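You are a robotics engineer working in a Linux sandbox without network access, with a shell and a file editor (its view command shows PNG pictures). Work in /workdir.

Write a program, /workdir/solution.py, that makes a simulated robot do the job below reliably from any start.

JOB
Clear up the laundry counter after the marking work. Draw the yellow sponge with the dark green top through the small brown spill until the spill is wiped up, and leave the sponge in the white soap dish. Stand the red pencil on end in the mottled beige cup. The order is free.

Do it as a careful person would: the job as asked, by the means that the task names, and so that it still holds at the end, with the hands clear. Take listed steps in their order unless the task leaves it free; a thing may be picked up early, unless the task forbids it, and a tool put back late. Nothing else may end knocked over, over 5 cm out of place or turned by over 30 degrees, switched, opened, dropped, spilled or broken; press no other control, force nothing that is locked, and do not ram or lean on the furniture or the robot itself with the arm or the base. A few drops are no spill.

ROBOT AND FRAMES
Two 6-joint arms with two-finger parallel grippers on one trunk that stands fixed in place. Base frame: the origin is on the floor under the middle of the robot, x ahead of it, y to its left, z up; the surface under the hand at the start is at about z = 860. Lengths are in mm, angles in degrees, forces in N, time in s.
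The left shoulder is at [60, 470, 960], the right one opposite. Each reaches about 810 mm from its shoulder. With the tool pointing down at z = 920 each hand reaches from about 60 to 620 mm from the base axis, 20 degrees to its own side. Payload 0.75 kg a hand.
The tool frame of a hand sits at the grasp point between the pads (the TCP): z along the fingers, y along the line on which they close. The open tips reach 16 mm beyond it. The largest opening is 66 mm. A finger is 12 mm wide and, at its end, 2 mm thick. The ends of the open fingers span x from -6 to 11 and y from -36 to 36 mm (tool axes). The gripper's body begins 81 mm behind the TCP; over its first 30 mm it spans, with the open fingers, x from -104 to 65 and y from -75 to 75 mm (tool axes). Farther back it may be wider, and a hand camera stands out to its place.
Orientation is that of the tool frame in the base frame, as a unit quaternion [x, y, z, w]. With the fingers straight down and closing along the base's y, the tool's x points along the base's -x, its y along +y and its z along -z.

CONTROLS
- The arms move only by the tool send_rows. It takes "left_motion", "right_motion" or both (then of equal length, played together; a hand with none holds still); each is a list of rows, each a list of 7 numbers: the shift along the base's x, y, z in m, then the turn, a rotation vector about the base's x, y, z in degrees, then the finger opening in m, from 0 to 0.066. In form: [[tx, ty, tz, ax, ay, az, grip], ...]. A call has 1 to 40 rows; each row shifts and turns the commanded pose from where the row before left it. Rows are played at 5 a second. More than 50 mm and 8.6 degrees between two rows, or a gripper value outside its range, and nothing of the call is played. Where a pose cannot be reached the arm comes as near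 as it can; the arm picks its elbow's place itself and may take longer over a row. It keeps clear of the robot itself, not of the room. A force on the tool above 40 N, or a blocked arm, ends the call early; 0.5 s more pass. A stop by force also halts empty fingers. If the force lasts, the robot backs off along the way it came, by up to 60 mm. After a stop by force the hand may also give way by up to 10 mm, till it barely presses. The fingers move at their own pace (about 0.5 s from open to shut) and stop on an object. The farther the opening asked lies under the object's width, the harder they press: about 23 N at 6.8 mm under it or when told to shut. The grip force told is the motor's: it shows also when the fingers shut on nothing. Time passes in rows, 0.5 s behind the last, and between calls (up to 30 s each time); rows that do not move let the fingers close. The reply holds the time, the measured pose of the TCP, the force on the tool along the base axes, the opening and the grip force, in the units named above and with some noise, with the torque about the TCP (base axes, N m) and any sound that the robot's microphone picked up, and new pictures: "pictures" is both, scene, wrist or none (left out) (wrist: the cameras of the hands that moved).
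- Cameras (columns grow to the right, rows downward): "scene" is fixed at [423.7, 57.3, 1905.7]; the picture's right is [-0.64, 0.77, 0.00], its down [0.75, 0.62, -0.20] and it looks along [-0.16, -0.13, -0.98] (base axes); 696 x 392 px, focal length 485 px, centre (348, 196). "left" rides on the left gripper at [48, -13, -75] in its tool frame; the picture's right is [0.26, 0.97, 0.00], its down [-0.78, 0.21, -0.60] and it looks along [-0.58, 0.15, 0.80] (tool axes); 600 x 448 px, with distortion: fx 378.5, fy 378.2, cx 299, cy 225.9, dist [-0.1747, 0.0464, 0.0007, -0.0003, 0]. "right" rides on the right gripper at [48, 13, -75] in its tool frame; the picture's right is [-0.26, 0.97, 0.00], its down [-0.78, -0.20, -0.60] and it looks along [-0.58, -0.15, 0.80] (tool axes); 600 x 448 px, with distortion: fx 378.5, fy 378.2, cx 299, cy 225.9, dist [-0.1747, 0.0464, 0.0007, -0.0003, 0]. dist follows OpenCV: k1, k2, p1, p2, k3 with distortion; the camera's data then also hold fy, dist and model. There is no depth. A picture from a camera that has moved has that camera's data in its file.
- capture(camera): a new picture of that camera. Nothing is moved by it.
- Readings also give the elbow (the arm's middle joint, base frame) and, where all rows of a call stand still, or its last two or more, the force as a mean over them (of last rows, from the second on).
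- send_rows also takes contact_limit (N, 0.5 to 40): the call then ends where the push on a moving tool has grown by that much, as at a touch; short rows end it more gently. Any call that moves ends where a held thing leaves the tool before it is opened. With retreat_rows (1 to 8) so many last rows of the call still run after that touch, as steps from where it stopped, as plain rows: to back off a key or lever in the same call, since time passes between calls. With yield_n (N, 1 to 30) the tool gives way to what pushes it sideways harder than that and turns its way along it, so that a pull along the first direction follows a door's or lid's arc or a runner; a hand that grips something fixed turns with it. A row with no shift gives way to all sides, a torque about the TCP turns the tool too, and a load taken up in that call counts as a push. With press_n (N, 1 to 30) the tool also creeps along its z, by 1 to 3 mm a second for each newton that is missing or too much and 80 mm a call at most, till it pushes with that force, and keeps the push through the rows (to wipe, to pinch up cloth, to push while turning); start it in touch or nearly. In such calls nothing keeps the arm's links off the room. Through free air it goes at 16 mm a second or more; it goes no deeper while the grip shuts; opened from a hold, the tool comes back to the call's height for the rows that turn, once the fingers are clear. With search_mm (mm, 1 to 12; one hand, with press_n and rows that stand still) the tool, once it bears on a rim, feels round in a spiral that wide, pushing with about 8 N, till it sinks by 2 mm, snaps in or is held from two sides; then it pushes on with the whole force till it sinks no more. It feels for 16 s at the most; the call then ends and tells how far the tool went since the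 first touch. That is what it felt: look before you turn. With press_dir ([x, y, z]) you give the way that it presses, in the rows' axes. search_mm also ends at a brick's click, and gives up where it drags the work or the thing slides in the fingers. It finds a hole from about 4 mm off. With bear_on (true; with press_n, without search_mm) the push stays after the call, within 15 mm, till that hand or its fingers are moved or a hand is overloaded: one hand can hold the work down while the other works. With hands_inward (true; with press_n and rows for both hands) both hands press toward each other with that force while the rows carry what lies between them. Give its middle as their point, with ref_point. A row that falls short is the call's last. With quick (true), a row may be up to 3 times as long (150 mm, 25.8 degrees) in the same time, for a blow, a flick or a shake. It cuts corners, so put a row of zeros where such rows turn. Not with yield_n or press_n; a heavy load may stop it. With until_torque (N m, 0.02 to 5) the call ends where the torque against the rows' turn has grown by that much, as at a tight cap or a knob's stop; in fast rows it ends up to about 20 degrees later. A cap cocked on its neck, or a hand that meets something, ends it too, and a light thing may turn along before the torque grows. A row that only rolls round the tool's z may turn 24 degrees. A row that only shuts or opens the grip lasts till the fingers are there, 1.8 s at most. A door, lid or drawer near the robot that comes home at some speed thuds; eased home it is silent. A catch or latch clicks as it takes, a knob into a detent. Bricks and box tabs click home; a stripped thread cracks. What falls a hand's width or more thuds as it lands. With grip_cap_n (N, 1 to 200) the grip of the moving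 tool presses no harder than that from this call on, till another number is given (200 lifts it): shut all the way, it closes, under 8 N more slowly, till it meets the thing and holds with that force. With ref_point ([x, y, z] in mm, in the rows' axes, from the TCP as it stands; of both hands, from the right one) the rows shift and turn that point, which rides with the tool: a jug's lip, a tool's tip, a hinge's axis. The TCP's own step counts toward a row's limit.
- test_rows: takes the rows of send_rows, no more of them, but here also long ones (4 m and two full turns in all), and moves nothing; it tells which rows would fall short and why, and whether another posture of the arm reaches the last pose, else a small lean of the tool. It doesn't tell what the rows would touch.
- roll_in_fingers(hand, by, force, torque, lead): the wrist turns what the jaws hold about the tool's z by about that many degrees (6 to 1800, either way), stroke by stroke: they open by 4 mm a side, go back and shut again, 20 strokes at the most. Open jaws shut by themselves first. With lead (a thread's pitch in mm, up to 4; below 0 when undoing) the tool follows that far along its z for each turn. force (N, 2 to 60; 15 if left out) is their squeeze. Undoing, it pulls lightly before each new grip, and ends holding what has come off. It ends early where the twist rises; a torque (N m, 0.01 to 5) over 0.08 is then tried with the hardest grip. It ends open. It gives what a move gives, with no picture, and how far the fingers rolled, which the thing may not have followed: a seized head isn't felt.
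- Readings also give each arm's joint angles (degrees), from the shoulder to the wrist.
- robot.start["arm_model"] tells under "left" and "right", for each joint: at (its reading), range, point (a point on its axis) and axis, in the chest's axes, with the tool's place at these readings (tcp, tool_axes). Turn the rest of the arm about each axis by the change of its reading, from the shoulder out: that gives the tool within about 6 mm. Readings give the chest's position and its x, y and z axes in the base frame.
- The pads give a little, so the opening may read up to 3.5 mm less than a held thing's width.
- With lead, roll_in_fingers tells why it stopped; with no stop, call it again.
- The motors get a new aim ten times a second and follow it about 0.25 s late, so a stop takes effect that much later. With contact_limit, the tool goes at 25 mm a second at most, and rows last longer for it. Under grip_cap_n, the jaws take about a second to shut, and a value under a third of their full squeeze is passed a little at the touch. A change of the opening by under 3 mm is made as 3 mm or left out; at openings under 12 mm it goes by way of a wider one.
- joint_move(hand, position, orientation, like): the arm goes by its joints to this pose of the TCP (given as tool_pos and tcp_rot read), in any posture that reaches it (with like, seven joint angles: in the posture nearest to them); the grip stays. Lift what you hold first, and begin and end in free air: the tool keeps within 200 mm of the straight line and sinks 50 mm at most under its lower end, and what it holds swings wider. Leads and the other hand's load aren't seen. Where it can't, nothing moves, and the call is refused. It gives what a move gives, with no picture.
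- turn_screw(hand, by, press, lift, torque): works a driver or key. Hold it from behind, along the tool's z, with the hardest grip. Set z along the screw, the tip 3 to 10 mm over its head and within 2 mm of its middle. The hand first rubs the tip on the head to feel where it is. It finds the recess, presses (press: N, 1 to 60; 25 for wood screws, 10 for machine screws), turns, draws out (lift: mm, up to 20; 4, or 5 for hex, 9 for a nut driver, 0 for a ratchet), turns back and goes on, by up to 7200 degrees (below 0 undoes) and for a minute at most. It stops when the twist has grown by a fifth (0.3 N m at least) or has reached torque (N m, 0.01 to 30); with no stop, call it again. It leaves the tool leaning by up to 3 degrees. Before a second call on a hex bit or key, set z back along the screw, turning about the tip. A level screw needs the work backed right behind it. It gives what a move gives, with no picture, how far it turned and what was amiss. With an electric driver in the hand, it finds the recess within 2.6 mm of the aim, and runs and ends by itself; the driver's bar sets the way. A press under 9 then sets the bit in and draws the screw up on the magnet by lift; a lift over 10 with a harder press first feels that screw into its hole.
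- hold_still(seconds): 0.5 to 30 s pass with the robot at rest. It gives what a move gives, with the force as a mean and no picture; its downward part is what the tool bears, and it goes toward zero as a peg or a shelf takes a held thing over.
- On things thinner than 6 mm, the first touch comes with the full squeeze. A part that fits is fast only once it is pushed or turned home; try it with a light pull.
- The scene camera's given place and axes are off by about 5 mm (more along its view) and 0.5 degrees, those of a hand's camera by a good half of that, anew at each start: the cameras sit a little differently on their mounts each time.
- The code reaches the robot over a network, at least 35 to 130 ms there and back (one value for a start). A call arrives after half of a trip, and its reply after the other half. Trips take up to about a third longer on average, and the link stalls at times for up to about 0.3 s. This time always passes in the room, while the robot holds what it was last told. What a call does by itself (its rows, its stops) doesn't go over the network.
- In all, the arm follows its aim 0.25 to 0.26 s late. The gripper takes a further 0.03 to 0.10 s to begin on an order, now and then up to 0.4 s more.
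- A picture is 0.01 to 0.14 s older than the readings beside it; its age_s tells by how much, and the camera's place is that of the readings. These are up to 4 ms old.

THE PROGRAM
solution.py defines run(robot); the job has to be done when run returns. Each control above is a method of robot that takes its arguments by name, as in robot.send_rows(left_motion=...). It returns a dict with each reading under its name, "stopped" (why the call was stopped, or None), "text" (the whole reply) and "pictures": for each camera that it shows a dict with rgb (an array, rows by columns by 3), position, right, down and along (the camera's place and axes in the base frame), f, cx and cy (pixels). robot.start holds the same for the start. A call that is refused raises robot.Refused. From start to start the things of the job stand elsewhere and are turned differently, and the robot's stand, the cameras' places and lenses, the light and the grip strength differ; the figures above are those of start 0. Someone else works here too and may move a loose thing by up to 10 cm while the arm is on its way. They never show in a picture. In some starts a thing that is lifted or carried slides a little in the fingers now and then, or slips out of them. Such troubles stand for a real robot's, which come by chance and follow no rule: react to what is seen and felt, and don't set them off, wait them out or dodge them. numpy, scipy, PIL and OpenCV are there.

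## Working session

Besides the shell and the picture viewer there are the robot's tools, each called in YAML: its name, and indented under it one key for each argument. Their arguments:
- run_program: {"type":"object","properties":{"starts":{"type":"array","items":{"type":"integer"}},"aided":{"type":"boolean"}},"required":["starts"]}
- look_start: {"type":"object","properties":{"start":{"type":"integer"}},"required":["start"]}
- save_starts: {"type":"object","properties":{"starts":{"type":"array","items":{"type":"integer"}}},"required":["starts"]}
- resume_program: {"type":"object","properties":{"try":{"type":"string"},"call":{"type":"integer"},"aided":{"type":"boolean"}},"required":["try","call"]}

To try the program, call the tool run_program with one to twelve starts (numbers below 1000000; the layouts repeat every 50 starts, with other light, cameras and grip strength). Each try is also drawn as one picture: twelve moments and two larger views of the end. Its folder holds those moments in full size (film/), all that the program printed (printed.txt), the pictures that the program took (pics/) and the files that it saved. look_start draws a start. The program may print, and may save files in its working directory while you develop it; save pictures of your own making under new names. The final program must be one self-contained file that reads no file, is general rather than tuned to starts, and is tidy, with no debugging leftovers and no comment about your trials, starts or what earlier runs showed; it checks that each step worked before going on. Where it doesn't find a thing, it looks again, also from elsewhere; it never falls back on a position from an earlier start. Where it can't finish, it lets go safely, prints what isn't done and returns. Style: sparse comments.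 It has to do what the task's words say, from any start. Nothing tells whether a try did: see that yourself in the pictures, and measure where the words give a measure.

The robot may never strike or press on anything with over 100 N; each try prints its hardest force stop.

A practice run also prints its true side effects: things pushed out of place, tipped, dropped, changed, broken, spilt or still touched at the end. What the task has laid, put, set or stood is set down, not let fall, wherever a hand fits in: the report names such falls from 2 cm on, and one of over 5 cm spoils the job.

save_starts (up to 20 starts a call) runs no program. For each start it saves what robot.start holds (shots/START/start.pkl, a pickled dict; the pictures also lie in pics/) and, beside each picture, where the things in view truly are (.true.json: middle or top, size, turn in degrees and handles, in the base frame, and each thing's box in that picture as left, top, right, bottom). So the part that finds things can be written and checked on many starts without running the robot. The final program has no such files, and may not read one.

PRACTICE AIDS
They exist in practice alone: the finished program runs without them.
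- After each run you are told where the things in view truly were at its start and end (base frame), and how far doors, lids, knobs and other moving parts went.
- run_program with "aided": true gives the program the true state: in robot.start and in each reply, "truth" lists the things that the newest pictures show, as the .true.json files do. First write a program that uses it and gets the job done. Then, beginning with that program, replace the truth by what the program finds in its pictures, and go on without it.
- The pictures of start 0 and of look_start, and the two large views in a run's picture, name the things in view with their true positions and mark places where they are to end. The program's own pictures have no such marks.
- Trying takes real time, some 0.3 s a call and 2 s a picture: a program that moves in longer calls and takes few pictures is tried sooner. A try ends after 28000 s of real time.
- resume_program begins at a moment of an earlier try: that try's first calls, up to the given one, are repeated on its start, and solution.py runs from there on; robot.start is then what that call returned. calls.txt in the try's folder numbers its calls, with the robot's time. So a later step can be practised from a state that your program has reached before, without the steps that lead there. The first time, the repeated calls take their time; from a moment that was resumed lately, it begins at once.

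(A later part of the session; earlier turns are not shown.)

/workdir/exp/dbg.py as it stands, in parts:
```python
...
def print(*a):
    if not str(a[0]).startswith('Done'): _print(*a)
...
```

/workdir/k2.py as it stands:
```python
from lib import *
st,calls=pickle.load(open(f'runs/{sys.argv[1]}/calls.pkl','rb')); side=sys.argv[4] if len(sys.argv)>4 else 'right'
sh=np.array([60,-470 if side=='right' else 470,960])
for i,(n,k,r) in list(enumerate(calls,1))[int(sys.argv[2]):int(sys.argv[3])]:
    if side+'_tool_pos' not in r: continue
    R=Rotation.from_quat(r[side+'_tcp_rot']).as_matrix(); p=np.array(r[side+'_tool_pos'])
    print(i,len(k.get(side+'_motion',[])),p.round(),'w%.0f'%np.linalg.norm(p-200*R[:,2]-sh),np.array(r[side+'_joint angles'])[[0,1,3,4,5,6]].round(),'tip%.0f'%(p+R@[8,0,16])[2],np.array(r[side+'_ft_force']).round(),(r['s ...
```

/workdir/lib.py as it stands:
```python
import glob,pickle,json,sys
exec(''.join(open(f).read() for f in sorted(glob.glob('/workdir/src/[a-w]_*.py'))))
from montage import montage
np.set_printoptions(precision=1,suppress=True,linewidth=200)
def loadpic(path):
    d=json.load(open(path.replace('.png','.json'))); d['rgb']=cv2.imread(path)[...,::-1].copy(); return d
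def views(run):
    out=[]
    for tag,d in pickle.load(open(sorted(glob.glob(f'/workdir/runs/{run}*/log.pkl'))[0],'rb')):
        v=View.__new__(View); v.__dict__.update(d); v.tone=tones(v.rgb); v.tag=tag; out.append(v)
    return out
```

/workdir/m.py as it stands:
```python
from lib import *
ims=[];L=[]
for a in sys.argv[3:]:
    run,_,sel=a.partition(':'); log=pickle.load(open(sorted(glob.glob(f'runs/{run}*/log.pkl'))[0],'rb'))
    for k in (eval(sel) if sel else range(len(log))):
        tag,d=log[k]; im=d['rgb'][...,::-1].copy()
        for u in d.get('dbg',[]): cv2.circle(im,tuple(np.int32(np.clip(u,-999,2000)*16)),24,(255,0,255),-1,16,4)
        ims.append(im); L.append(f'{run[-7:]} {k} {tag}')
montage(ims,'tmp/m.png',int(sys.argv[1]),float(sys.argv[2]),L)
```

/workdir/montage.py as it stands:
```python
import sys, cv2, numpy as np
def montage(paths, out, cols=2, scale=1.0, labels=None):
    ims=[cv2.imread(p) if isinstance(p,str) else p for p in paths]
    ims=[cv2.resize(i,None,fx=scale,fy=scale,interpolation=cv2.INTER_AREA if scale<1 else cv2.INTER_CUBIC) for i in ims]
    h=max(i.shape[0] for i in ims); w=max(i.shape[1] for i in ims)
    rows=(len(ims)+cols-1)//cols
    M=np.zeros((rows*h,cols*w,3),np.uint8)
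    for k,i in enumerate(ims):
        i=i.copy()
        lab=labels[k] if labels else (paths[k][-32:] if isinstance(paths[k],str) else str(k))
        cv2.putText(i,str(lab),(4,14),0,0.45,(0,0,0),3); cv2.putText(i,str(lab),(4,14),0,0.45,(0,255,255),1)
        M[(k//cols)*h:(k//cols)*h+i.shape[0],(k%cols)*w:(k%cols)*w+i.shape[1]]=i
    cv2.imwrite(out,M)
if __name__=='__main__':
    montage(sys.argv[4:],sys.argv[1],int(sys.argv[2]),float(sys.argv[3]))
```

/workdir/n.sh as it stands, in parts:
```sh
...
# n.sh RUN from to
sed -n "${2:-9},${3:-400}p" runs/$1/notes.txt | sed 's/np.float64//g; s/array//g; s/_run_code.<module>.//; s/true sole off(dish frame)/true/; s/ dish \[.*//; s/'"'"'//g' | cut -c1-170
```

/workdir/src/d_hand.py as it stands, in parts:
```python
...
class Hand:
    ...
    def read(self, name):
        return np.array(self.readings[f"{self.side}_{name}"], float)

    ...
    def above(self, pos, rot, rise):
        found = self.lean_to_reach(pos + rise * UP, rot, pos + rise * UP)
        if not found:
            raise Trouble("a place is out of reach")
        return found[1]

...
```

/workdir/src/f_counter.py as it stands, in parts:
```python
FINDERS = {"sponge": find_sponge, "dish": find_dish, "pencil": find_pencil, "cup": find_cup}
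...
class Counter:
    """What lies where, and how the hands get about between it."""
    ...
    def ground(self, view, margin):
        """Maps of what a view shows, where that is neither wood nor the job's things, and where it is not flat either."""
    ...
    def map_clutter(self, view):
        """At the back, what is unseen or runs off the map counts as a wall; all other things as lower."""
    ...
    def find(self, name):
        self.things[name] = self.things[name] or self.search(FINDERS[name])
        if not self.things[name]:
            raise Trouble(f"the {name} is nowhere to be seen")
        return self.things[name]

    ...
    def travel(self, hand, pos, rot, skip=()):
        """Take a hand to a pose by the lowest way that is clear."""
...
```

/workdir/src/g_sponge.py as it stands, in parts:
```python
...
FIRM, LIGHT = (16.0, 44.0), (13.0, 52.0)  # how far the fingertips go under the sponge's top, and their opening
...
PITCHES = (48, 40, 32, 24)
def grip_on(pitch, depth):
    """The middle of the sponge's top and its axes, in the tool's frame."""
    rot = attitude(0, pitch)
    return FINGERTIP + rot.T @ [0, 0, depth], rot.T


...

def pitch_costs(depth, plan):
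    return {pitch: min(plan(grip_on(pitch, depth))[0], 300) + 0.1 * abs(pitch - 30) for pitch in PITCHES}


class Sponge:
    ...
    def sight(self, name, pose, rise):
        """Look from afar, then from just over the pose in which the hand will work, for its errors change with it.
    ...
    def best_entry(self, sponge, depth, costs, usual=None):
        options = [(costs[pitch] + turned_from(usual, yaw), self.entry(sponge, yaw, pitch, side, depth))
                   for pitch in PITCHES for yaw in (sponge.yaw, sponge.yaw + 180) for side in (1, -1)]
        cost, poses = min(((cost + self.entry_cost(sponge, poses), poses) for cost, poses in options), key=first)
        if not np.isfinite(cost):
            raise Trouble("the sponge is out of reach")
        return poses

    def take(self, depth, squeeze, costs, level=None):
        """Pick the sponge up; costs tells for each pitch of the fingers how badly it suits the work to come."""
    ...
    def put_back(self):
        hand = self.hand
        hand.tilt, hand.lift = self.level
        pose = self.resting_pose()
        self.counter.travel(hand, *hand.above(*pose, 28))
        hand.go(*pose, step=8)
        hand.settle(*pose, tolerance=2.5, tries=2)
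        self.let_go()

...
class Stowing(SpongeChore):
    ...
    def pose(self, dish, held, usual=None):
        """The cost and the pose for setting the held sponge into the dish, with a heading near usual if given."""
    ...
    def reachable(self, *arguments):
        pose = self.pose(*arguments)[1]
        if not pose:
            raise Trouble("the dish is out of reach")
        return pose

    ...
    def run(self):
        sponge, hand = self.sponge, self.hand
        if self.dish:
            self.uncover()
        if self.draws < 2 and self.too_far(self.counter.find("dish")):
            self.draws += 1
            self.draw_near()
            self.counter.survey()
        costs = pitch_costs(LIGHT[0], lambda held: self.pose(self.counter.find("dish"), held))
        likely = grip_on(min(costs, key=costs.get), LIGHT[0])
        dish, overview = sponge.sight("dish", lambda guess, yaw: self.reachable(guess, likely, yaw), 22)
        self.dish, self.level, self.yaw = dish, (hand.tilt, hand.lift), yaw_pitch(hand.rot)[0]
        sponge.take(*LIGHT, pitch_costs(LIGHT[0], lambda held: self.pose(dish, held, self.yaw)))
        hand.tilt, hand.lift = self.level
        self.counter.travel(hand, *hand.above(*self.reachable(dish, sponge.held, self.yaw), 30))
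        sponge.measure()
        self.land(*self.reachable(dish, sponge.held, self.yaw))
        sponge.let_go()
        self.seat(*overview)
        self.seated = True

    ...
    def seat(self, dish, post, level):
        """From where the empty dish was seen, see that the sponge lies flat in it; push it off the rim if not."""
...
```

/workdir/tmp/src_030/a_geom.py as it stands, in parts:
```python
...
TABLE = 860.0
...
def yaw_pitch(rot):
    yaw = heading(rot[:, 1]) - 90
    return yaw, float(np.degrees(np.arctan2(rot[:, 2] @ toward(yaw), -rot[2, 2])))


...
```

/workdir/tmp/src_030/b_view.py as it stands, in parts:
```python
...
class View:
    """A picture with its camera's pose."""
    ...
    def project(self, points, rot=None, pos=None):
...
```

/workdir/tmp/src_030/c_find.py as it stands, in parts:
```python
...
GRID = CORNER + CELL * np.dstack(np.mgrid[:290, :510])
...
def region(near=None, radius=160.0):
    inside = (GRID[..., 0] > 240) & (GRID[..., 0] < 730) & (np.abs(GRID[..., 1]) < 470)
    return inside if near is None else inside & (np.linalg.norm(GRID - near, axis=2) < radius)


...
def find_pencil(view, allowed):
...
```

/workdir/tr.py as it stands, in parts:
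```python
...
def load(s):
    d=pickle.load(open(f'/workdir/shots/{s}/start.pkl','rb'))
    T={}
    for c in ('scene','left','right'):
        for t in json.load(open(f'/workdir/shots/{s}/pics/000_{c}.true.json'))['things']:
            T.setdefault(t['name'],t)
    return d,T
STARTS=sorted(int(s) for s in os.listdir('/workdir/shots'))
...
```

View /workdir/tmp/m.png

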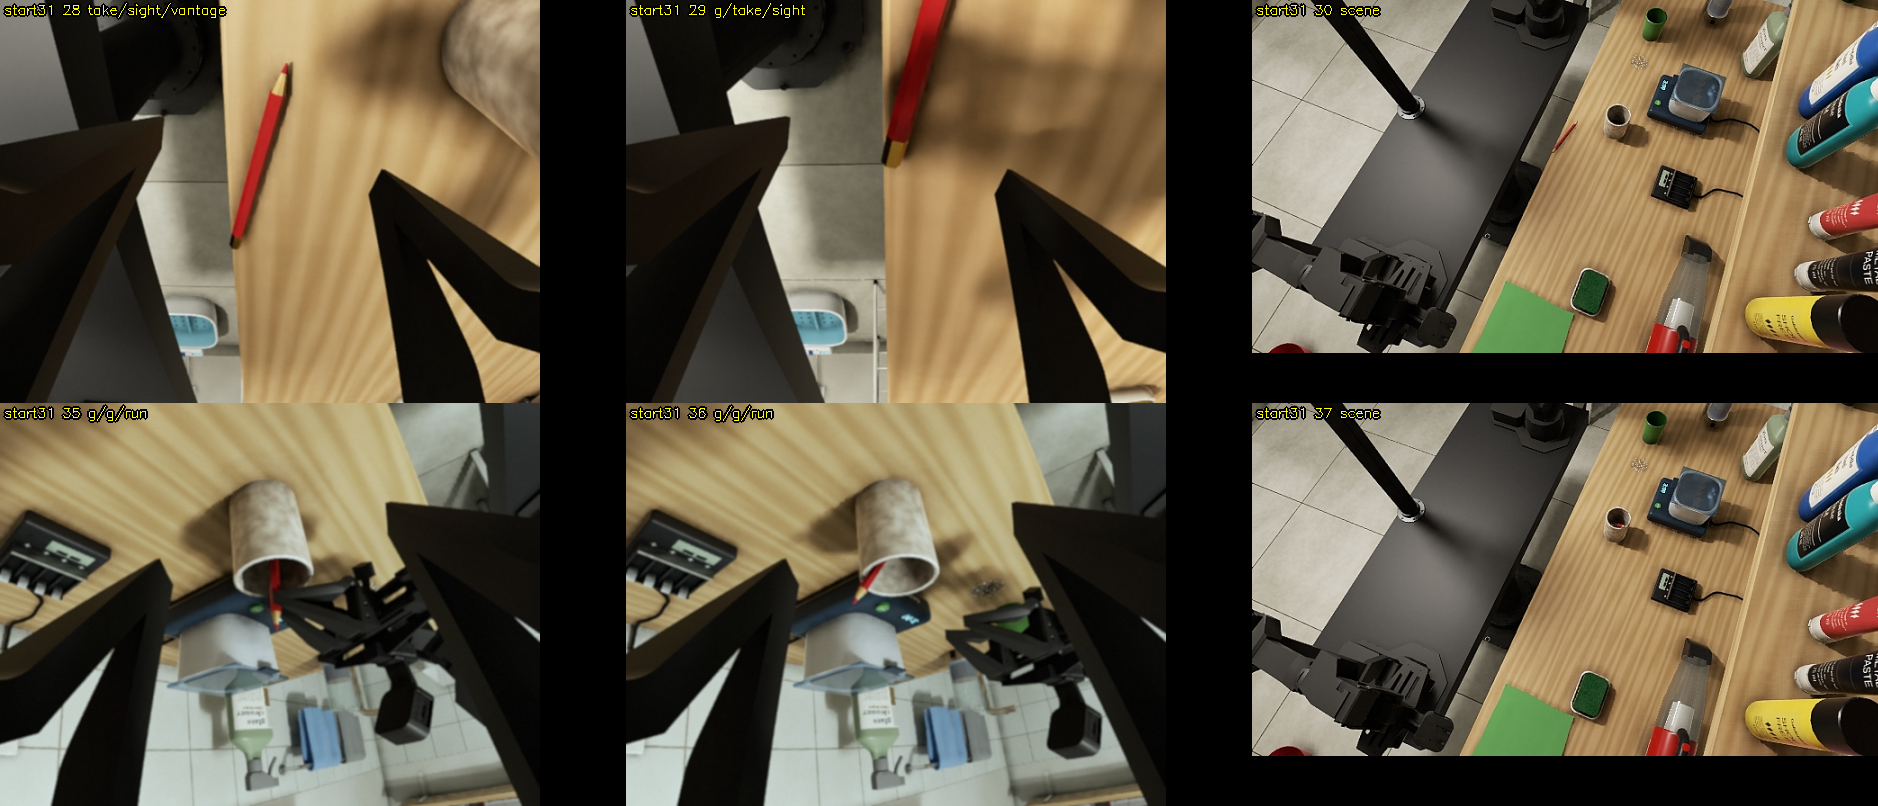

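```bash
cd /workdir && cat > q3.py <<'EOF'
from lib import *
from tr import *
import multiprocessing as mp
def a(s):
    d,T=load(s); v=View(d['pictures']['scene']); p=find_pencil(v,region())
    return round(p.score,2) if p and np.linalg.norm(p.xy-T['eye pencil']['centre'][:2])<25 else -1
def b(r):
    V=[v for v in views(r.split('/')[-1]) if v.tag=='scene']; p=find_pencil(V[0],region()); q=find_pencil(V[-1],region())
    return r[-11:],p and round(p.score,2),q and round(q.score,2)
if __name__=='__main__':
    with mp.Pool(2) as P:
        print(sorted(P.map(a,STARTS))); print(P.map(b,sorted(glob.glob('runs/03[05]_*')+glob.glob('runs/028_*'))))
EOF
python q3.py; for s in 23 30; do sed -n '/Stowing run/,/Stowing done/p' runs/035_start$s/notes.txt | sed 's/np.float64//g; s/array//g' | cut -c1-170; done
```

```text
[0.53, 0.77, 0.87, 0.87, 0.88, 0.88, 0.88, 0.9, 0.91, 0.91, 0.92, 0.92, 0.93, 0.93, 0.93, 0.93, 0.93, 0.94, 0.94, 0.94, 0.94, 0.94, 0.94, 0.95, 0.95, 0.95, 0.95, 0.95, 0.95, 0.95, 0.95, 0.96, 0.96, 0.96, 0.96, 0.97, 0.98, 0.98, 0.99, 0.99]
[('/028_start1', 0.99, None), ('028_start10', 0.94, None), ('028_start15', 0.9, None), ('028_start24', 0.88, None), ('028_start25', 0.96, None), ('028_start29', 0.93, None), ('030_start12', 0.92, None), ('030_start17', 0.96, 0.59), ('030_start18', 0.92, None), ('030_start19', 0.99, 0.37), ('/030_start2', 0.78, None), ('030_start20', 0.95, None), ('030_start21', 0.89, None), ('/030_start3', 0.93, None), ('/030_start5', 0.94, 0.46), ('/030_start9', 0.88, 0.4), ('035_start22', 0.93, None), ('035_start23', 0.95, None), ('035_start26', 0.94, 0.63), ('035_start27', 0.88, None), ('035_start28', 0.97, None), ('035_start30', 0.95, None), ('035_start31', 0.93, 0.38), ('035_start32', 0.96, 0.47), ('035_start33', 0.96, None), ('035_start34',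 0.98, None)]
>> Stowing run call 44
17 call 46 sight/glance/vantage right [ 544.1 -259.5  966.2] [-270.   12.] 66.0 0.1
     fit_dish {'yaw': (87.06), 'score': (0.99), 'centre': ([ 542.7, -177.2,  871.1]), 'tilt': ([-3. , -0.5,  0. ])}
18 call 48 g/run/sight right [ 542.3 -177.4  925.4] [87. 32.] 66.0 0.2
     close_dish shift [-0.4  3.2 -1.7] [ 0.7 -0.4  0.2] 1.0
>> Sponge take call 48
19 call 50 sight/glance/vantage right [ 361.3 -200.3  985.7] [31. 12.] 66.0 0.1
     fit_sponge {'yaw': (26.7), 'score': (1.0), 'centre': ([ 415.4, -167.2,  894.8]), 'tilt': ([ 0.7, -0.6,  0. ])}
20 call 52 g/take/sight right [ 418.5 -178.1  929.6] [27. 24.] 66.0 0.1
     close_sponge shift [-1.2  2.9  0.3] [ 0.7 -0.2  0.6] 1.0
21 call 60 take/measure/look right [ 419.1 -179.5  923.6] [27. 24.] 51.1 3.3
     fit_held shift [ 0.6  0.3 -1.3] [-0.4 -1.4 -0.6] 0.97
22 call 62 run/measure/look right [ 540.5 -169.1  932.1] [88. 23.] 51.1 3.4
     fit_held shift [ 0.8  0.3 -1.3] [-0.4 -1.5 -0.3] 1.0
>> Stowing land call 62
23 call 64 g/land/look right [ 540.3 -168.5  920.7] [88. 23.] 51.1 2.5
24 call 68 g/land/look right [ 541.4 -168.2  907. ] [88. 23.] 51.1 2.8
     pushed_up 0.0 [0. 0. 0.]
>> Sponge let_go call 68
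25 call 71 run/g/let_go right [ 541.2 -167.8  952.8] [88. 23.] 66.0 0.0
>> Stowing seat call 71
26 call 73 run/g/seat right [ 543.5 -258.2  970.6] [-270.   15.] 66.0 0.0
     fit_sponge {'yaw': (84.47), 'score': (0.95), 'centre': ([ 550.1, -170.7,  901.5]), 'tilt': ([ -1.4, -13.8,   0. ])}
>> Stowing nudge call 73
27 call 81 run/g/seat right [ 543.3 -259.1  969.8] [-269.   14.] 66.0 0.0
     fit_sponge {'yaw': (88.17), 'score': (1.0), 'centre': ([ 544.3, -171.8,  895.2]), 'tilt': ([-0.3,  0. , -0. ])}
28 call 83 scene
>> Stowing done call 83
>> Stowing run call 45
17 call 47 sight/glance/vantage right [ 468.6 -210.4  967.1] [-265.   12.] 65.5 0.0
     fit_dish {'yaw': (92.44), 'score': (1.0), 'centre': ([ 470.3, -121.2,  879.8]), 'tilt': ([ 1.2, -0.9, -0. ])}
18 call 49 g/run/sight right [ 468.5 -122.7  926.7] [-268.   32.] 65.5 0.1
     close_dish shift [-3.5 -5.8  4.6] [-0.6 -0.2 -1.4] 1.0
19 call 51 g/run/sight right [ 473.8 -127.2  923.4] [-269.   32.] 65.5 0.0
     close_dish shift [-0.2 -0.4  0.3] [ 0.2 -0.2  0.1] 1.0
>> Sponge take call 51
20 call 53 sight/glance/vantage right [ 271.4 -152.8  985.2] [60. 13.] 65.5 0.0
     fit_sponge {'yaw': (59.53), 'score': (1.0), 'centre': ([307.9, -99.2, 876.2]), 'tilt': ([-3.1,  3. , -0. ])}
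21 call 55 g/take/sight right [ 323.2 -100.9  926.3] [59. 23.] 65.5 0.0
     close_sponge shift [ 1.5 -3.1  1.2] [-0.4 -0.9 -1.2] 0.97
22 call 63 take/measure/look right [327.8 -99.4 925.3] [58. 23.] 52.6 3.2
     fit_held shift [-1.  -0.1 -1.5] [-0.2 -0.6  2.5] 1.0
23 call 65 run/measure/look right [ 475.2 -122.1  927.5] [89. 23.] 52.6 2.7
     fit_held shift [-0.8 -0.1 -1.6] [-0.2 -0.5  2.5] 0.93
>> Stowing land call 65
24 call 67 g/land/look right [ 474.9 -123.2  920.3] [89. 23.] 52.6 2.8
25 call 71 g/land/look right [ 474.5 -122.2  903.7] [89. 23.] 52.6 3.3
     pushed_up 0.0 [0. 0. 0.]
>> Sponge let_go call 71
26 call 74 run/g/let_go right [ 476.4 -121.2  952.6] [89. 23.] 66.0 0.2
>> Stowing seat call 74
27 call 76 run/g/seat right [ 468.3 -208.4  968.8] [-265.   11.] 66.0 0.0
     fit_sponge {'yaw': (87.2), 'score': (0.95), 'centre': ([ 481.6, -116.8,  903.5]), 'tilt': ([  7. , -14.9,  -1. ])}
>> Stowing nudge call 76
28 call 84 run/g/seat right [ 471.  -208.2  972.8] [-265.   12.] 66.0 0.1
     fit_sponge {'yaw': (95.67), 'score': (0.96), 'centre': ([ 467.3, -122.7,  901.9]), 'tilt': ([ -1. , -11.2,   0.2])}
>> Stowing nudge call 84
29 call 91 run/g/seat right [ 467.3 -211.2  969.7] [-265.   11.] 66.0 0.1
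     fit_sponge {'yaw': (95.59), 'score': (0.96), 'centre': ([ 467.3, -122.6,  901.4]), 'tilt': ([ -0.8, -11.3,   0.2])}
>> Stowing nudge call 91
30 call 98 run/g/seat right [ 468.3 -209.6  971.4] [-265.   11.] 65.9 0.0
     fit_sponge {'yaw': (92.86), 'score': (0.99), 'centre': ([ 471.4, -119.8,  893.9]), 'tilt': ([-0.7,  0.3, -0. ])}
31 call 100 scene
>> Stowing done call 100
```

```bash
cd /workdir && python m.py 5 0.62 "035_start23:[18,23,24,25,26]" "035_start30:[19,24,25,26,27]" "035_start30:[28,29,30]"; python k2.py 035_start23 62 74; python k2.py 035_start30 64 100
```

```text
63 1 [ 540. -169.  917.] w550 [ 26.  39.  61.  20.  71. -67.] tip899 [26. 12.  0.] 
64 1 [ 540. -168.  918.] w550 [ 26.  39.  61.  20.  71. -67.] tip900 [24. 10. -1.] 
65 4 [ 539. -170.  901.] w543 [ 26.  39.  64.  20.  68. -68.] tip883 [4. 2. 7.] 
66 1 [ 538. -169.  901.] w545 [ 26.  40.  63.  20.  69. -68.] tip883 [-21. -10.  -2.] 
67 1 [ 541. -168.  904.] w546 [ 26.  40.  62.  20.  69. -68.] tip886 [15.  8. -3.] 
68 1 [ 541. -168.  904.] w547 [ 26.  40.  62.  20.  69. -68.] tip886 [20. 10. -2.] 
69 3 [ 542. -169.  904.] w547 [ 26.  40.  62.  20.  69. -68.] tip886 [15.  7. -3.] 
70 10 [ 541. -168.  949.] w559 [ 26.  38.  56.  20.  76. -65.] tip931 [ 2.  1. -8.] 
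71 1 [ 541. -168.  950.] w559 [ 26.  38.  56.  20.  76. -65.] tip932 [ 6.  4. -6.] 
72 4 [ 544. -258.  969.] w554 [ 19.  34.  59.  13.  84. -72.] tip952 [24.  9.  1.] 
73 1 [ 544. -258.  969.] w554 [ 19.  34.  59.  13.  84. -72.] tip952 [22.  8.  1.] 
74 10 [ 614. -157.  931.] w565 [  19.   46.   53.   41.   61. -120.] tip916 [-23.  -8.  -0.] 
65 1 [ 475. -122.  941.] w517 [ 31.  30.  74.  29.  65. -67.] tip923 [0. 1. 5.] 
66 1 [ 475. -123.  933.] w511 [ 31.  30.  76.  29.  63. -68.] tip915 [23. 12. -1.] 
67 1 [ 475. -123.  933.] w511 [ 31.  30.  76.  28.  63. -68.] tip916 [19. 10. -2.] 
68 4 [ 474. -123.  915.] w506 [ 31.  31.  78.  29.  60. -69.] tip897 [4. 2. 6.] 
69 1 [ 474. -123.  915.] w507 [ 31.  31.  78.  29.  61. -69.] tip897 [-17.  -9.  -2.] 
70 1 [ 474. -122.  916.] w507 [ 31.  31.  78.  29.  61. -69.] tip899 [-3. -1. -7.] 
71 1 [ 474. -122.  917.] w508 [ 31.  31.  78.  29.  61. -69.] tip899 [-4. -2. -7.] 
72 3 [ 475. -122.  918.] w508 [ 31.  31.  77.  30.  61. -69.] tip900 [-0.  1. -6.] 
73 10 [ 476. -122.  965.] w523 [ 31.  29.  72.  28.  68. -66.] tip947 [ -2.  -0. -10.] 
74 1 [ 476. -121.  966.] w524 [ 31.  29.  72.  28.  68. -66.] tip948 [-1.  0. -8.] 
75 4 [ 469. -208.  977.] w518 [ 26.  24.  74.  18.  80. -72.] tip960 [18.  9.  0.] 
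76 1 [ 468. -208.  977.] w518 [ 26.  24.  74.  17.  80. -72.] tip960 [16.  8. -1.] 
77 6 [553. -95. 943.] w568 [ 32.  42.  52.  17.  64. -64.] tip925 [-15. -10.  -1.] 
78 1 [555. -90. 920.] w562 [ 33.  43.  55.  17.  60. -64.] tip902 [5. 2. 6.] 
79 1 [554. -88. 915.] w561 [ 33.  43.  55.  18.  59. -65.] tip897 [5. 3. 5.] 
80 10 [515. -92. 912.] w572 [ 35.  45.  50.  15.  75. -59.] tip894 [-24. -18.  -4.] 
81 7 [552. -90. 953.] w570 [ 33.  42.  51.  17.  66. -62.] tip936 [-0.  1. -8.] 
82 2 [551. -91. 955.] w570 [ 33.  42.  51.  17.  66. -62.] tip938 [-1. -0. -9.] 
83 6 [ 472. -207.  981.] w521 [ 25.  24.  73.  18.  81. -72.] tip964 [19. 10.  2.] 
84 1 [ 471. -208.  981.] w520 [ 25.  24.  73.  18.  81. -72.] tip963 [20. 10.  2.] 
85 4 [ 536. -155.  945.] w566 [ 28.  40.  53.  15.  78. -65.] tip928 [-23. -13.  -4.] 
86 2 [ 540. -151.  915.] w574 [ 29.  46.  48.  15.  81. -64.] tip897 [-26. -15.  -4.] 
87 7 [ 518. -151.  920.] w556 [ 30.  40.  58.  15.  76. -64.] tip903 [27. 14.  2.] 
88 6 [ 535. -151.  953.] w568 [ 29.  40.  52.  16.  79. -64.] tip935 [16.  9. -1.] 
89 2 [ 536. -151.  956.] w568 [ 29.  40.  52.  16.  79. -64.] tip938 [26. 15.  3.] 
90 4 [ 468. -210.  978.] w518 [ 25.  24.  74.  18.  81. -72.] tip961 [19. 10.  2.] 
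91 1 [ 467. -211.  978.] w517 [ 25.  24.  74.  18.  81. -72.] tip960 [20. 10.  2.] 
92 4 [ 538. -155.  945.] w568 [ 28.  41.  52.  15.  79. -65.] tip927 [-23. -14.  -5.] 
93 1 [ 539. -151.  916.] w575 [ 29.  46.  48.  15.  81. -64.] tip898 [-26. -15.  -4.] 
94 7 [ 516. -151.  918.] w554 [ 30.  39.  59.  15.  76. -64.] tip900 [26. 14.  2.] 
95 6 [ 535. -151.  952.] w568 [ 29.  40.  52.  16.  79. -64.] tip934 [ 2.  2. -7.] 
96 2 [ 535. -151.  954.] w568 [ 29.  40.  52.  16.  79. -64.] tip936 [18. 11. -0.] 
97 4 [ 470. -209.  980.] w520 [ 26.  24.  73.  17.  81. -72.] tip963 [20. 10.  3.] 
98 1 [ 468. -210.  980.] w519 [ 26.  24.  73.  17.  81. -72.] tip962 [20. 10.  2.] 
99 17 [ 230. -470. 1148.] w425 [ -5. -32. 102.   4. 111.  -4.] tip1133 [ 9.  1. 10.] 
```

View /workdir/tmp/m.png

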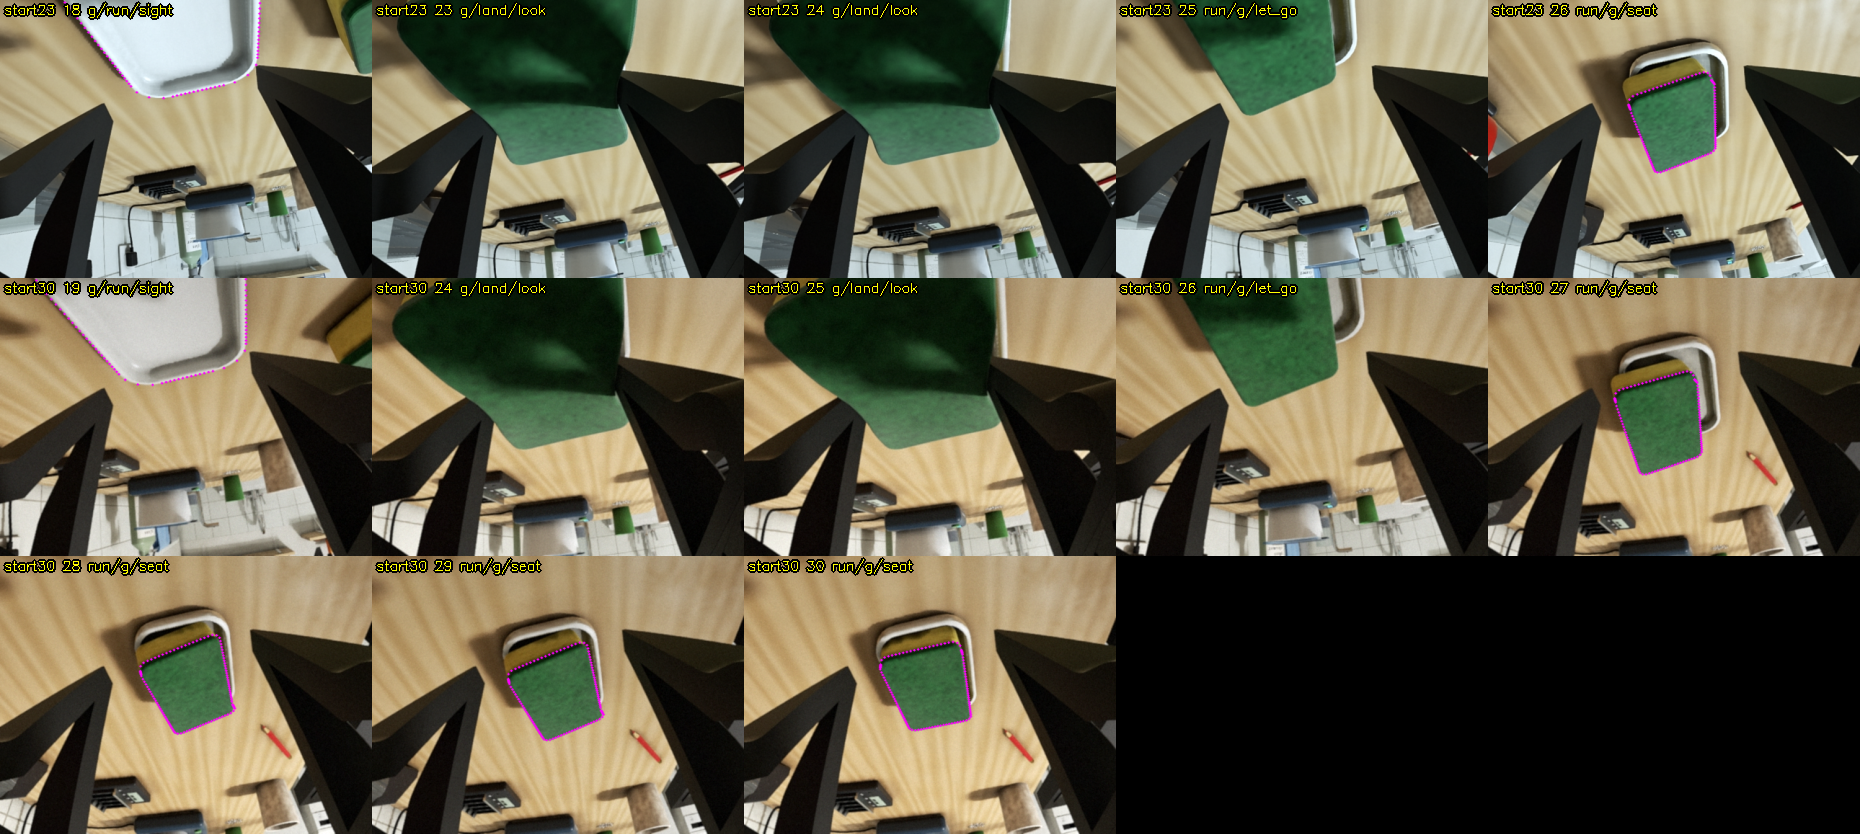

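```bash
cd /workdir && cat > q4.py <<'EOF'
import glob,re,sys
for r in sorted(sum([glob.glob(f'runs/{p}*') for p in sys.argv[1:]],[])):
    L=open(r+'/notes.txt').read().replace('np.float64','').replace('array','').split('\n')
    k=[i for i,l in enumerate(L) if 'Stowing land' in l]
    if not k: continue
    k=k[0]; num=lambda l:[float(x) for x in re.findall(r'-?\d+\.?\d*',l[l.index('['):])]
    look=[num(L[i-1]) for i in range(k) if 'close_dish shift' in L[i]][-1]
    land=num(L[k+2]); seat=[l for l in L[k:] if 'fit_sponge' in l][:1]; pu=[l.split()[1] for l in L[k:] if 'pushed_up' in l]
    print(r[5:],'look',look[3:5],'land',land[3:5],'z',land[2],pu,seat and seat[0][seat[0].find('tilt'):])
EOF
python q4.py 028 030 034 035
```

```text
028_start10 look [-79.0, 22.0] land [-80.0, 21.0] z 910.5 ['0.0'] tilt': ([-0.7, -0.3,  0. ])}
028_start15 look [87.0, 26.0] land [87.0, 24.0] z 911.1 ['0.0'] tilt': ([-0.6,  0.1, -0. ])}
028_start25 look [-268.0, 52.0] land [-268.0, 43.0] z 913.1 ['0.0'] tilt': ([-0.6,  0.8, -0. ])}
028_start29 look [-266.0, 46.0] land [-264.0, 44.0] z 911.3 ['0.6'] tilt': ([-0.3,  0.7, -0. ])}
030_start12 look [39.0, 32.0] land [41.0, 30.0] z 906.4 ['0.0'] tilt': ([ 0.3, -0.5, -0. ])}
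030_start17 look [13.0, 32.0] land [12.0, 24.0] z 903.4 ['0.0'] tilt': ([ 0.4, -0.4,  0. ])}
030_start18 look [56.0, 32.0] land [58.0, 32.0] z 906.1 ['0.0'] tilt': ([ 0.1, -0.2, -0. ])}
030_start19 look [15.0, 32.0] land [13.0, 31.0] z 906.2 ['0.0'] tilt': ([ 0.5, -0.6,  0. ])}
030_start2 look [-22.0, 32.0] land [-23.0, 30.0] z 907.3 ['0.0'] tilt': ([ 0.4, -0.5,  0. ])}
030_start20 look [-10.0, 32.0] land [-11.0, 32.0] z 904.0 ['0.0'] tilt': ([ 0.2, -0.6,  0. ])}
030_start21 look [10.0, 32.0] land [9.0, 31.0] z 902.3 ['0.0'] tilt': ([ 0.5, -0.2,  0. ])}
030_start3 look [73.0, 32.0] land [75.0, 30.0] z 902.7 ['0.8'] tilt': ([ 0.3, -0.2, -0. ])}
030_start5 look [-25.0, 32.0] land [-24.0, 32.0] z 901.7 ['0.0'] tilt': ([-0.2, -0.6,  0. ])}
030_start9 look [58.0, 32.0] land [58.0, 31.0] z 902.2 ['0.0'] tilt': ([0.5, 0.2, 0. ])}
034_start24 look [-7.0, 57.0] land [-7.0, 57.0] z 912.1 ['0.0'] tilt': ([ 0. , -0.6,  0. ])}
035_start22 look [-252.0, 49.0] land [-253.0, 42.0] z 910.7 ['0.0'] tilt': ([-0.3,  0.5, -0. ])}
035_start23 look [87.0, 32.0] land [88.0, 23.0] z 907.0 ['0.0'] tilt': ([ -1.4, -13.8,   0. ])}
035_start26 look [42.0, 32.0] land [41.0, 31.0] z 903.9 ['0.0'] tilt': ([ 0.7, -0.4,  0. ])}
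035_start27 look [8.0, 32.0] land [7.0, 32.0] z 907.0 ['0.0'] tilt': ([ 0.1, -0.2,  0. ])}
035_start28 look [79.0, 40.0] land [79.0, 39.0] z 905.2 ['0.0'] tilt': ([-0.6,  0.1, -0. ])}
035_start30 look [-269.0, 32.0] land [89.0, 23.0] z 903.7 ['0.0'] tilt': ([  7. , -14.9,  -1. ])}
035_start31 look [-269.0, 32.0] land [-269.0, 31.0] z 904.7 ['0.0'] tilt': ([-0.1,  0.1, -0. ])}
035_start32 look [1.0, 32.0] land [1.0, 31.0] z 903.2 ['0.0'] tilt': ([ 0.1, -0.5,  0. ])}
035_start33 look [23.0, 40.0] land [23.0, 40.0] z 903.0 ['0.0'] tilt': ([1., 0., 0.])}Traceback (most recent call last):
  File "/workdir/q4.py", line 8, in <module>
    land=num(L[k+2]); seat=[l for l in L[k:] if 'fit_sponge' in l][:1]; pu=[l.split()[1] for l in L[k:] if 'pushed_up' in l]
  File "/workdir/q4.py", line 6, in <lambda>
    k=k[0]; num=lambda l:[float(x) for x in re.findall(r'-?\d+\.?\d*',l[l.index('['):])]
                                                                        ~~~~~~~^^^^^
ValueError: substring not found
```

```bash
cd /workdir && python - <<'EOF'
p='src/g_sponge.py'; s=open(p).read()
s=s.replace('''def pitch_costs(depth, plan):
    return {pitch: min(plan(grip_on(pitch, depth))[0], 300) + 0.1 * abs(pitch - 30) for pitch in PITCHES}
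''','''def pitch_costs(depth, plan, usual=30, weight=0.1):
    return {pitch: min(plan(grip_on(pitch, depth))[0], 300) + weight * abs(pitch - usual) for pitch in PITCHES}
''')
old=s[s.index("        costs = pitch_costs(LIGHT[0], lambda held: self.pose(self.counter.find"):s.index("        hand.tilt, hand.lift = self.level\n        self.counter.travel(hand, *hand.above(*self.reachable")]
new='''        depth = LIGHT[0]
        costs = pitch_costs(depth, lambda held: self.pose(self.counter.find("dish"), held))
        pitch = yaw_pitch(sponge.best_entry(self.counter.find("sponge"), depth, costs)[-1][1])[1]
        dish, overview = sponge.sight("dish", lambda guess, yaw: self.reachable(guess, grip_on(pitch, depth), yaw), 22)
        self.dish, self.level, self.yaw = dish, (hand.tilt, hand.lift), yaw_pitch(hand.rot)[0]
        sponge.take(*LIGHT, pitch_costs(depth, lambda held: self.pose(dish, held, self.yaw), pitch, 1.5))
'''
s=s.replace(old,new); open(p,'w').write(s)
EOF
python k2.py 035_start34 82 94 left; sed -n '/Standing run/,$p' runs/035_start34/notes.txt | cut -c1-150 | head; cat > q5.py <<'EOF'
from lib import *
import tr
class R:
    def __init__(s,d): s.start=d
ims=[];L=[]
for a in sys.argv[1:]:
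    run,k=a.split(':'); V=views(run); v=V[int(k)]
    d,_=tr.load(int(run.split('start')[1])%50); C=Counter(R(d)); C.things={n:f(v,region()) for n,f in FINDERS.items()}
    i0=[i for i,x in enumerate(V) if x.tag=='scene'][0]
    C.glimpsed=np.any([C.ground(x,25) for x in V[:i0]],0); C.map_clutter(v)
    im=v.rgb[...,::-1].copy()
    for m,col in((C.clutter,(0,255,255)),(C.walls,(0,0,255))):
        for u in v.project(np.c_[GRID[np.abs(m)<2.1],np.full((np.abs(m)<2.1).sum(),TABLE)]): cv2.circle(im,tuple(np.int32(u)),0,col)
    ims.append(im); L.append(a); print(a,C.front)
montage(ims,'tmp/m.png',2,1.3,L)
EOF
python q5.py 035_start34:6 035_start33:6 030_start19:6 035_start31:6
```

```text
83 1 [331. 269. 992.] w411 [ 36.  -2. 106.   0.  77. -52.] tip976 [-9.  7. -2.] 
84 5 [334. 170. 912.] w436 [ 48.  15.  99.   0.  66. -42.] tip896 [-9. 10.  0.] 
85 1 [335. 168. 912.] w436 [ 48.  15.  99.   0.  66. -42.] tip896 [-9. 11. -0.] 
86 1 [335. 170. 897.] w429 [ 48.  16. 101.  -0.  63. -41.] tip881 [ 1. -2.  5.] 
87 5 [336. 172. 876.] w420 [ 47.  17. 103.  -0.  59. -41.] tip860 [-0. -2. 27.] 
88 3 [331. 171. 876.] w419 [ 48.  17. 104.   0.  59. -41.] tip860 [ 1. -0. -2.] in row 1 (le
89 3 [330. 173. 898.] w425 [ 48.  15. 102.   0.  63. -41.] tip882 [ -0.  -1. -10.] 
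90 27 [ 425.  279. 1092.] w322 [   2.   -6.  127.   99.   65. -121.] tip1083 [14. -0. -2.] 
91 0 [ 424.  280. 1093.] w321 [   2.   -7.  127.   99.   65. -121.] tip1083 [11.  1. -2.] 
92 0 [ 424.  280. 1093.] w321 [   2.   -7.  127.   99.   65. -121.] tip1083 [10. -1. -3.] 
93 0 [ 424.  280. 1093.] w320 [   2.   -7.  127.   99.   65. -121.] tip1083 [ 9.  0. -4.] 
94 0 [ 424.  280. 1093.] w320 [   2.   -7.  127.   99.   65. -121.] tip1083 [ 8.  0. -3.] 
>> Standing run call 81
>> Standing take call 81
28 call 83 take/sight/vantage left [331.1 269.3 992. ] [-88.  -0.] 66.0 0.1
29 call 85 g/take/sight left [334.7 168.3 911.7] [-89.  -0.] 66.0 0.0
     fit_pencil {'xy': array([333.4, 214.3]), 'yaw': np.float64(-88.53), 'score': np.float64(1.0)}
>> Standing line_up call 89
30 call 92 g/line_up/watch right [ 265.5  134.4 1018.6] [54. 37.] 65.7 0.1
     fit_cup {'yaw': np.float64(-0.0), 'score': np.float64(0.85), 'centre': array([431.2, 291.2, 954.1]), 'tilt': array([ 0.1, -1.6,  0. ])}
31 call 94 g/line_up/watch right [ 364.4   77.4 1032.5] [84. 38.] 65.7 0.1
     fit_cup {'yaw': np.float64(-0.01), 'score': np.float64(0.8), 'centre': array([423.3, 296.9, 953.2]), 'tilt': array([ 0.5, -2.1,  0. ])}
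035_start34:6 282.0
035_start33:6 274.0
030_start19:6 278.0
035_start31:6 278.0
```

View /workdir/tmp/m.png

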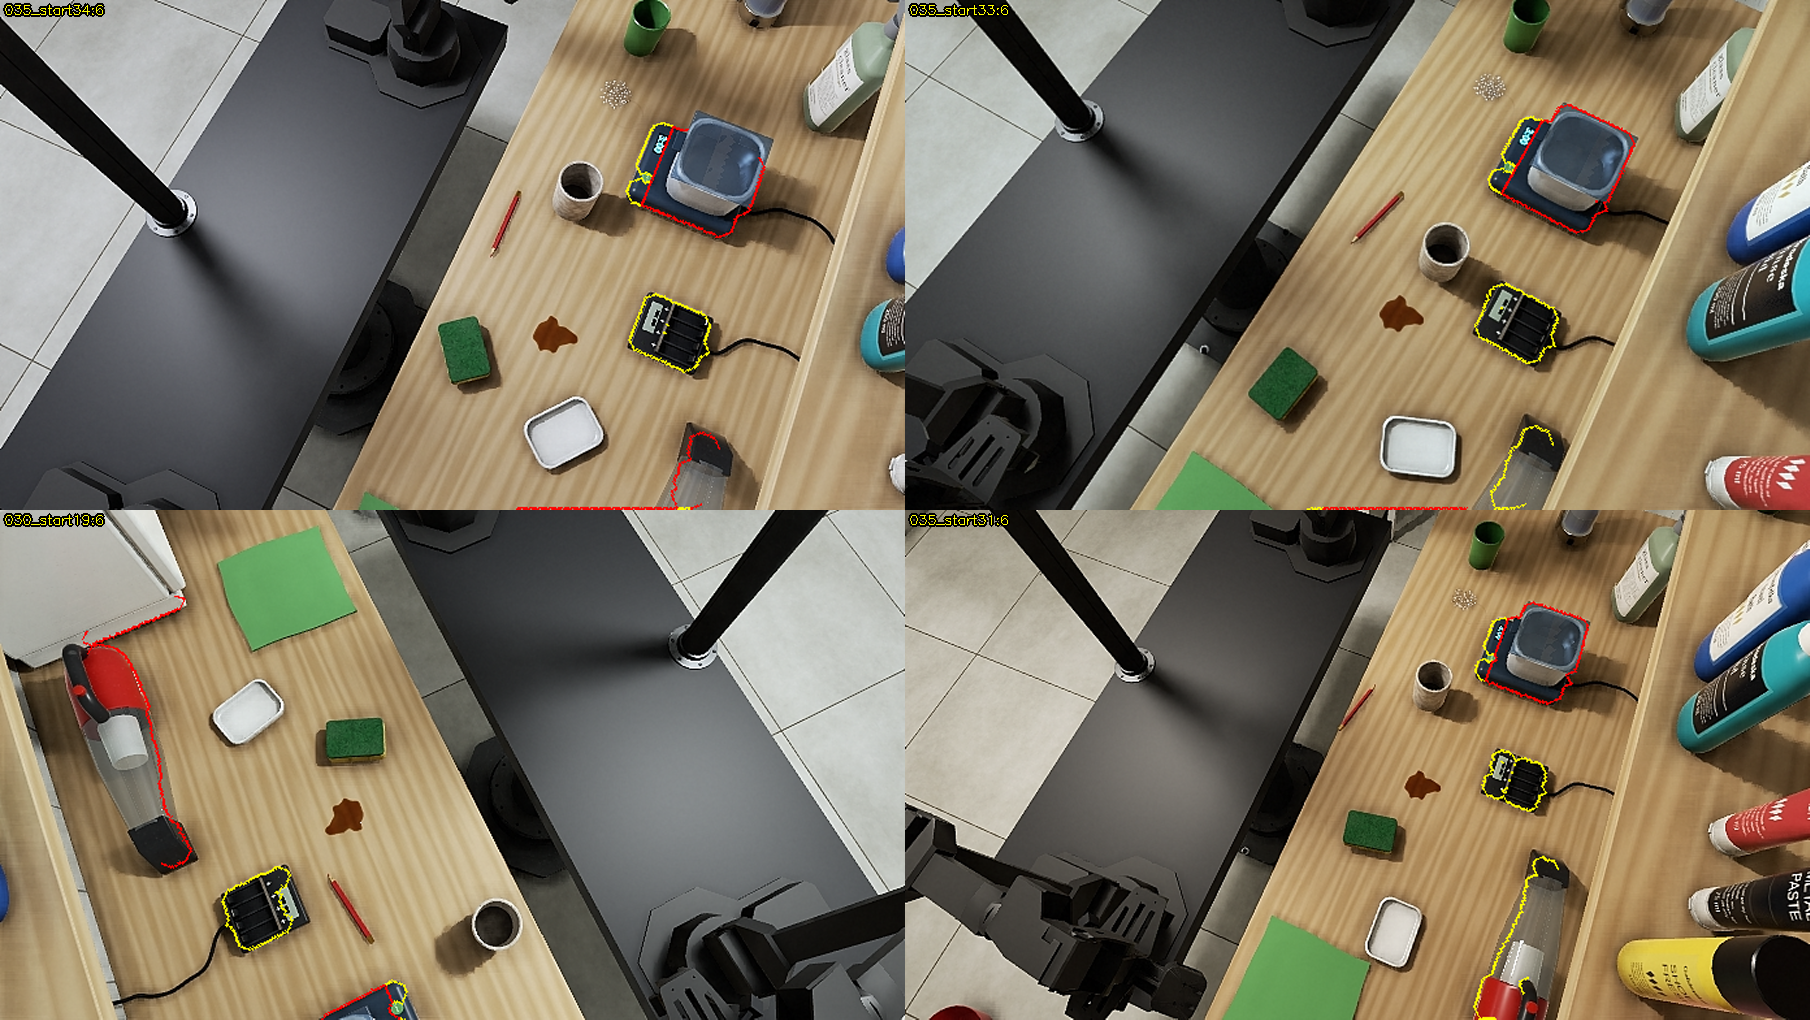

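```bash
cd /workdir && cat > q6.py <<'EOF'
from lib import *
for r in sorted(sum([glob.glob(f'runs/{p}*') for p in sys.argv[1:]],[])):
    st,calls=pickle.load(open(r+'/calls.pkl','rb'))
    for i,(n,k,o) in enumerate(calls):
        m=k.get('left_motion')
        if m and m[0][6]==0 and calls[i-1][2].get('left_gripper_width',0)>20:
            p=np.array(o['left_tool_pos']); R=Rotation.from_quat(o['left_tcp_rot']).as_matrix()
            print(r[5:],'r%.0f'%np.linalg.norm((p-200*R[:,2]-[60,470,0])[:2]),'pitch %.0f'%yaw_pitch(R)[1],[(len(c[1]['left_motion']),round(c[2]['left_tool_pos'][2]),round(c[2]['left_ft_force'][2])) for c in calls[i-2:i+1]],o['left_gripper_width'],(o['stopped']or'')[:20])
EOF
python q6.py 028 030 035
```

```text
028_start1 r398 pitch -16 [(5, 882, 26), (1, 882, 16), (3, 880, 11)] 7.4 
028_start10 r545 pitch 4 [(1, 897, 2), (5, 876, 18), (3, 876, 18)] 7.6 
028_start15 r548 pitch 1 [(1, 896, 6), (5, 877, 19), (3, 877, 16)] 7.5 
028_start24 r492 pitch 0 [(1, 895, -2), (5, 876, 19), (3, 876, 17)] 7.5 
028_start25 r535 pitch 0 [(1, 896, 0), (5, 873, 16), (3, 873, 9)] 7.5 
028_start29 r534 pitch -1 [(1, 897, 5), (5, 879, 20), (3, 877, 15)] 7.3 
030_start12 r552 pitch 1 [(5, 879, 20), (1, 879, 17), (3, 879, 11)] 7.3 
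030_start17 r484 pitch 0 [(5, 878, 17), (1, 878, 17), (3, 878, 14)] 7.5 
030_start18 r478 pitch 0 [(1, 896, 6), (5, 876, 20), (3, 876, 18)] 7.4 
030_start19 r562 pitch 4 [(1, 897, 6), (5, 879, 5), (3, 877, 5)] 7.6 
030_start2 r449 pitch 1 [(1, 898, 6), (5, 875, 20), (3, 874, 15)] 7.4 
030_start20 r460 pitch 1 [(5, 878, 22), (1, 878, 17), (3, 878, 19)] 7.5 
030_start21 r482 pitch 0 [(1, 898, 6), (6, 875, 20), (3, 875, 16)] 7.4 
030_start3 r545 pitch -1 [(1, 897, 4), (5, 879, 19), (3, 876, 17)] 7.5 
030_start5 r484 pitch 1 [(1, 897, 5), (5, 874, 17), (3, 873, 14)] 7.4 
030_start9 r517 pitch 1 [(1, 898, 0), (5, 876, 18), (3, 876, 18)] 7.3 
035_start22 r430 pitch -0 [(1, 896, 6), (5, 876, 21), (3, 876, 21)] 7.8 
035_start23 r422 pitch 1 [(1, 898, 7), (5, 876, 22), (3, 876, 21)] 7.4 
035_start26 r465 pitch 1 [(1, 897, 5), (5, 876, 18), (3, 875, 14)] 7.4 
035_start27 r474 pitch 0 [(1, 897, 0), (5, 876, 18), (3, 875, 17)] 7.4 
035_start28 r560 pitch 7 [(1, 897, 0), (5, 877, 10), (3, 877, 14)] 7.3 
035_start30 r549 pitch 1 [(1, 896, 6), (5, 877, 18), (3, 876, 12)] 7.4 
035_start31 r479 pitch 0 [(1, 896, 6), (5, 875, 18), (3, 875, 15)] 21.4 
035_start31 r420 pitch -1 [(1, 896, 6), (5, 876, 24), (3, 876, 23)] 7.7 
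035_start32 r510 pitch 0 [(1, 897, 6), (5, 875, 13), (3, 875, 18)] 7.6 
035_start33 r508 pitch 0 [(1, 895, 4), (5, 876, 19), (3, 876, 13)] 7.4 
035_start34 r403 pitch 0 [(1, 897, 5), (5, 876, 27), (3, 876, -2)] 9.0 stopped in row 1 (le
```

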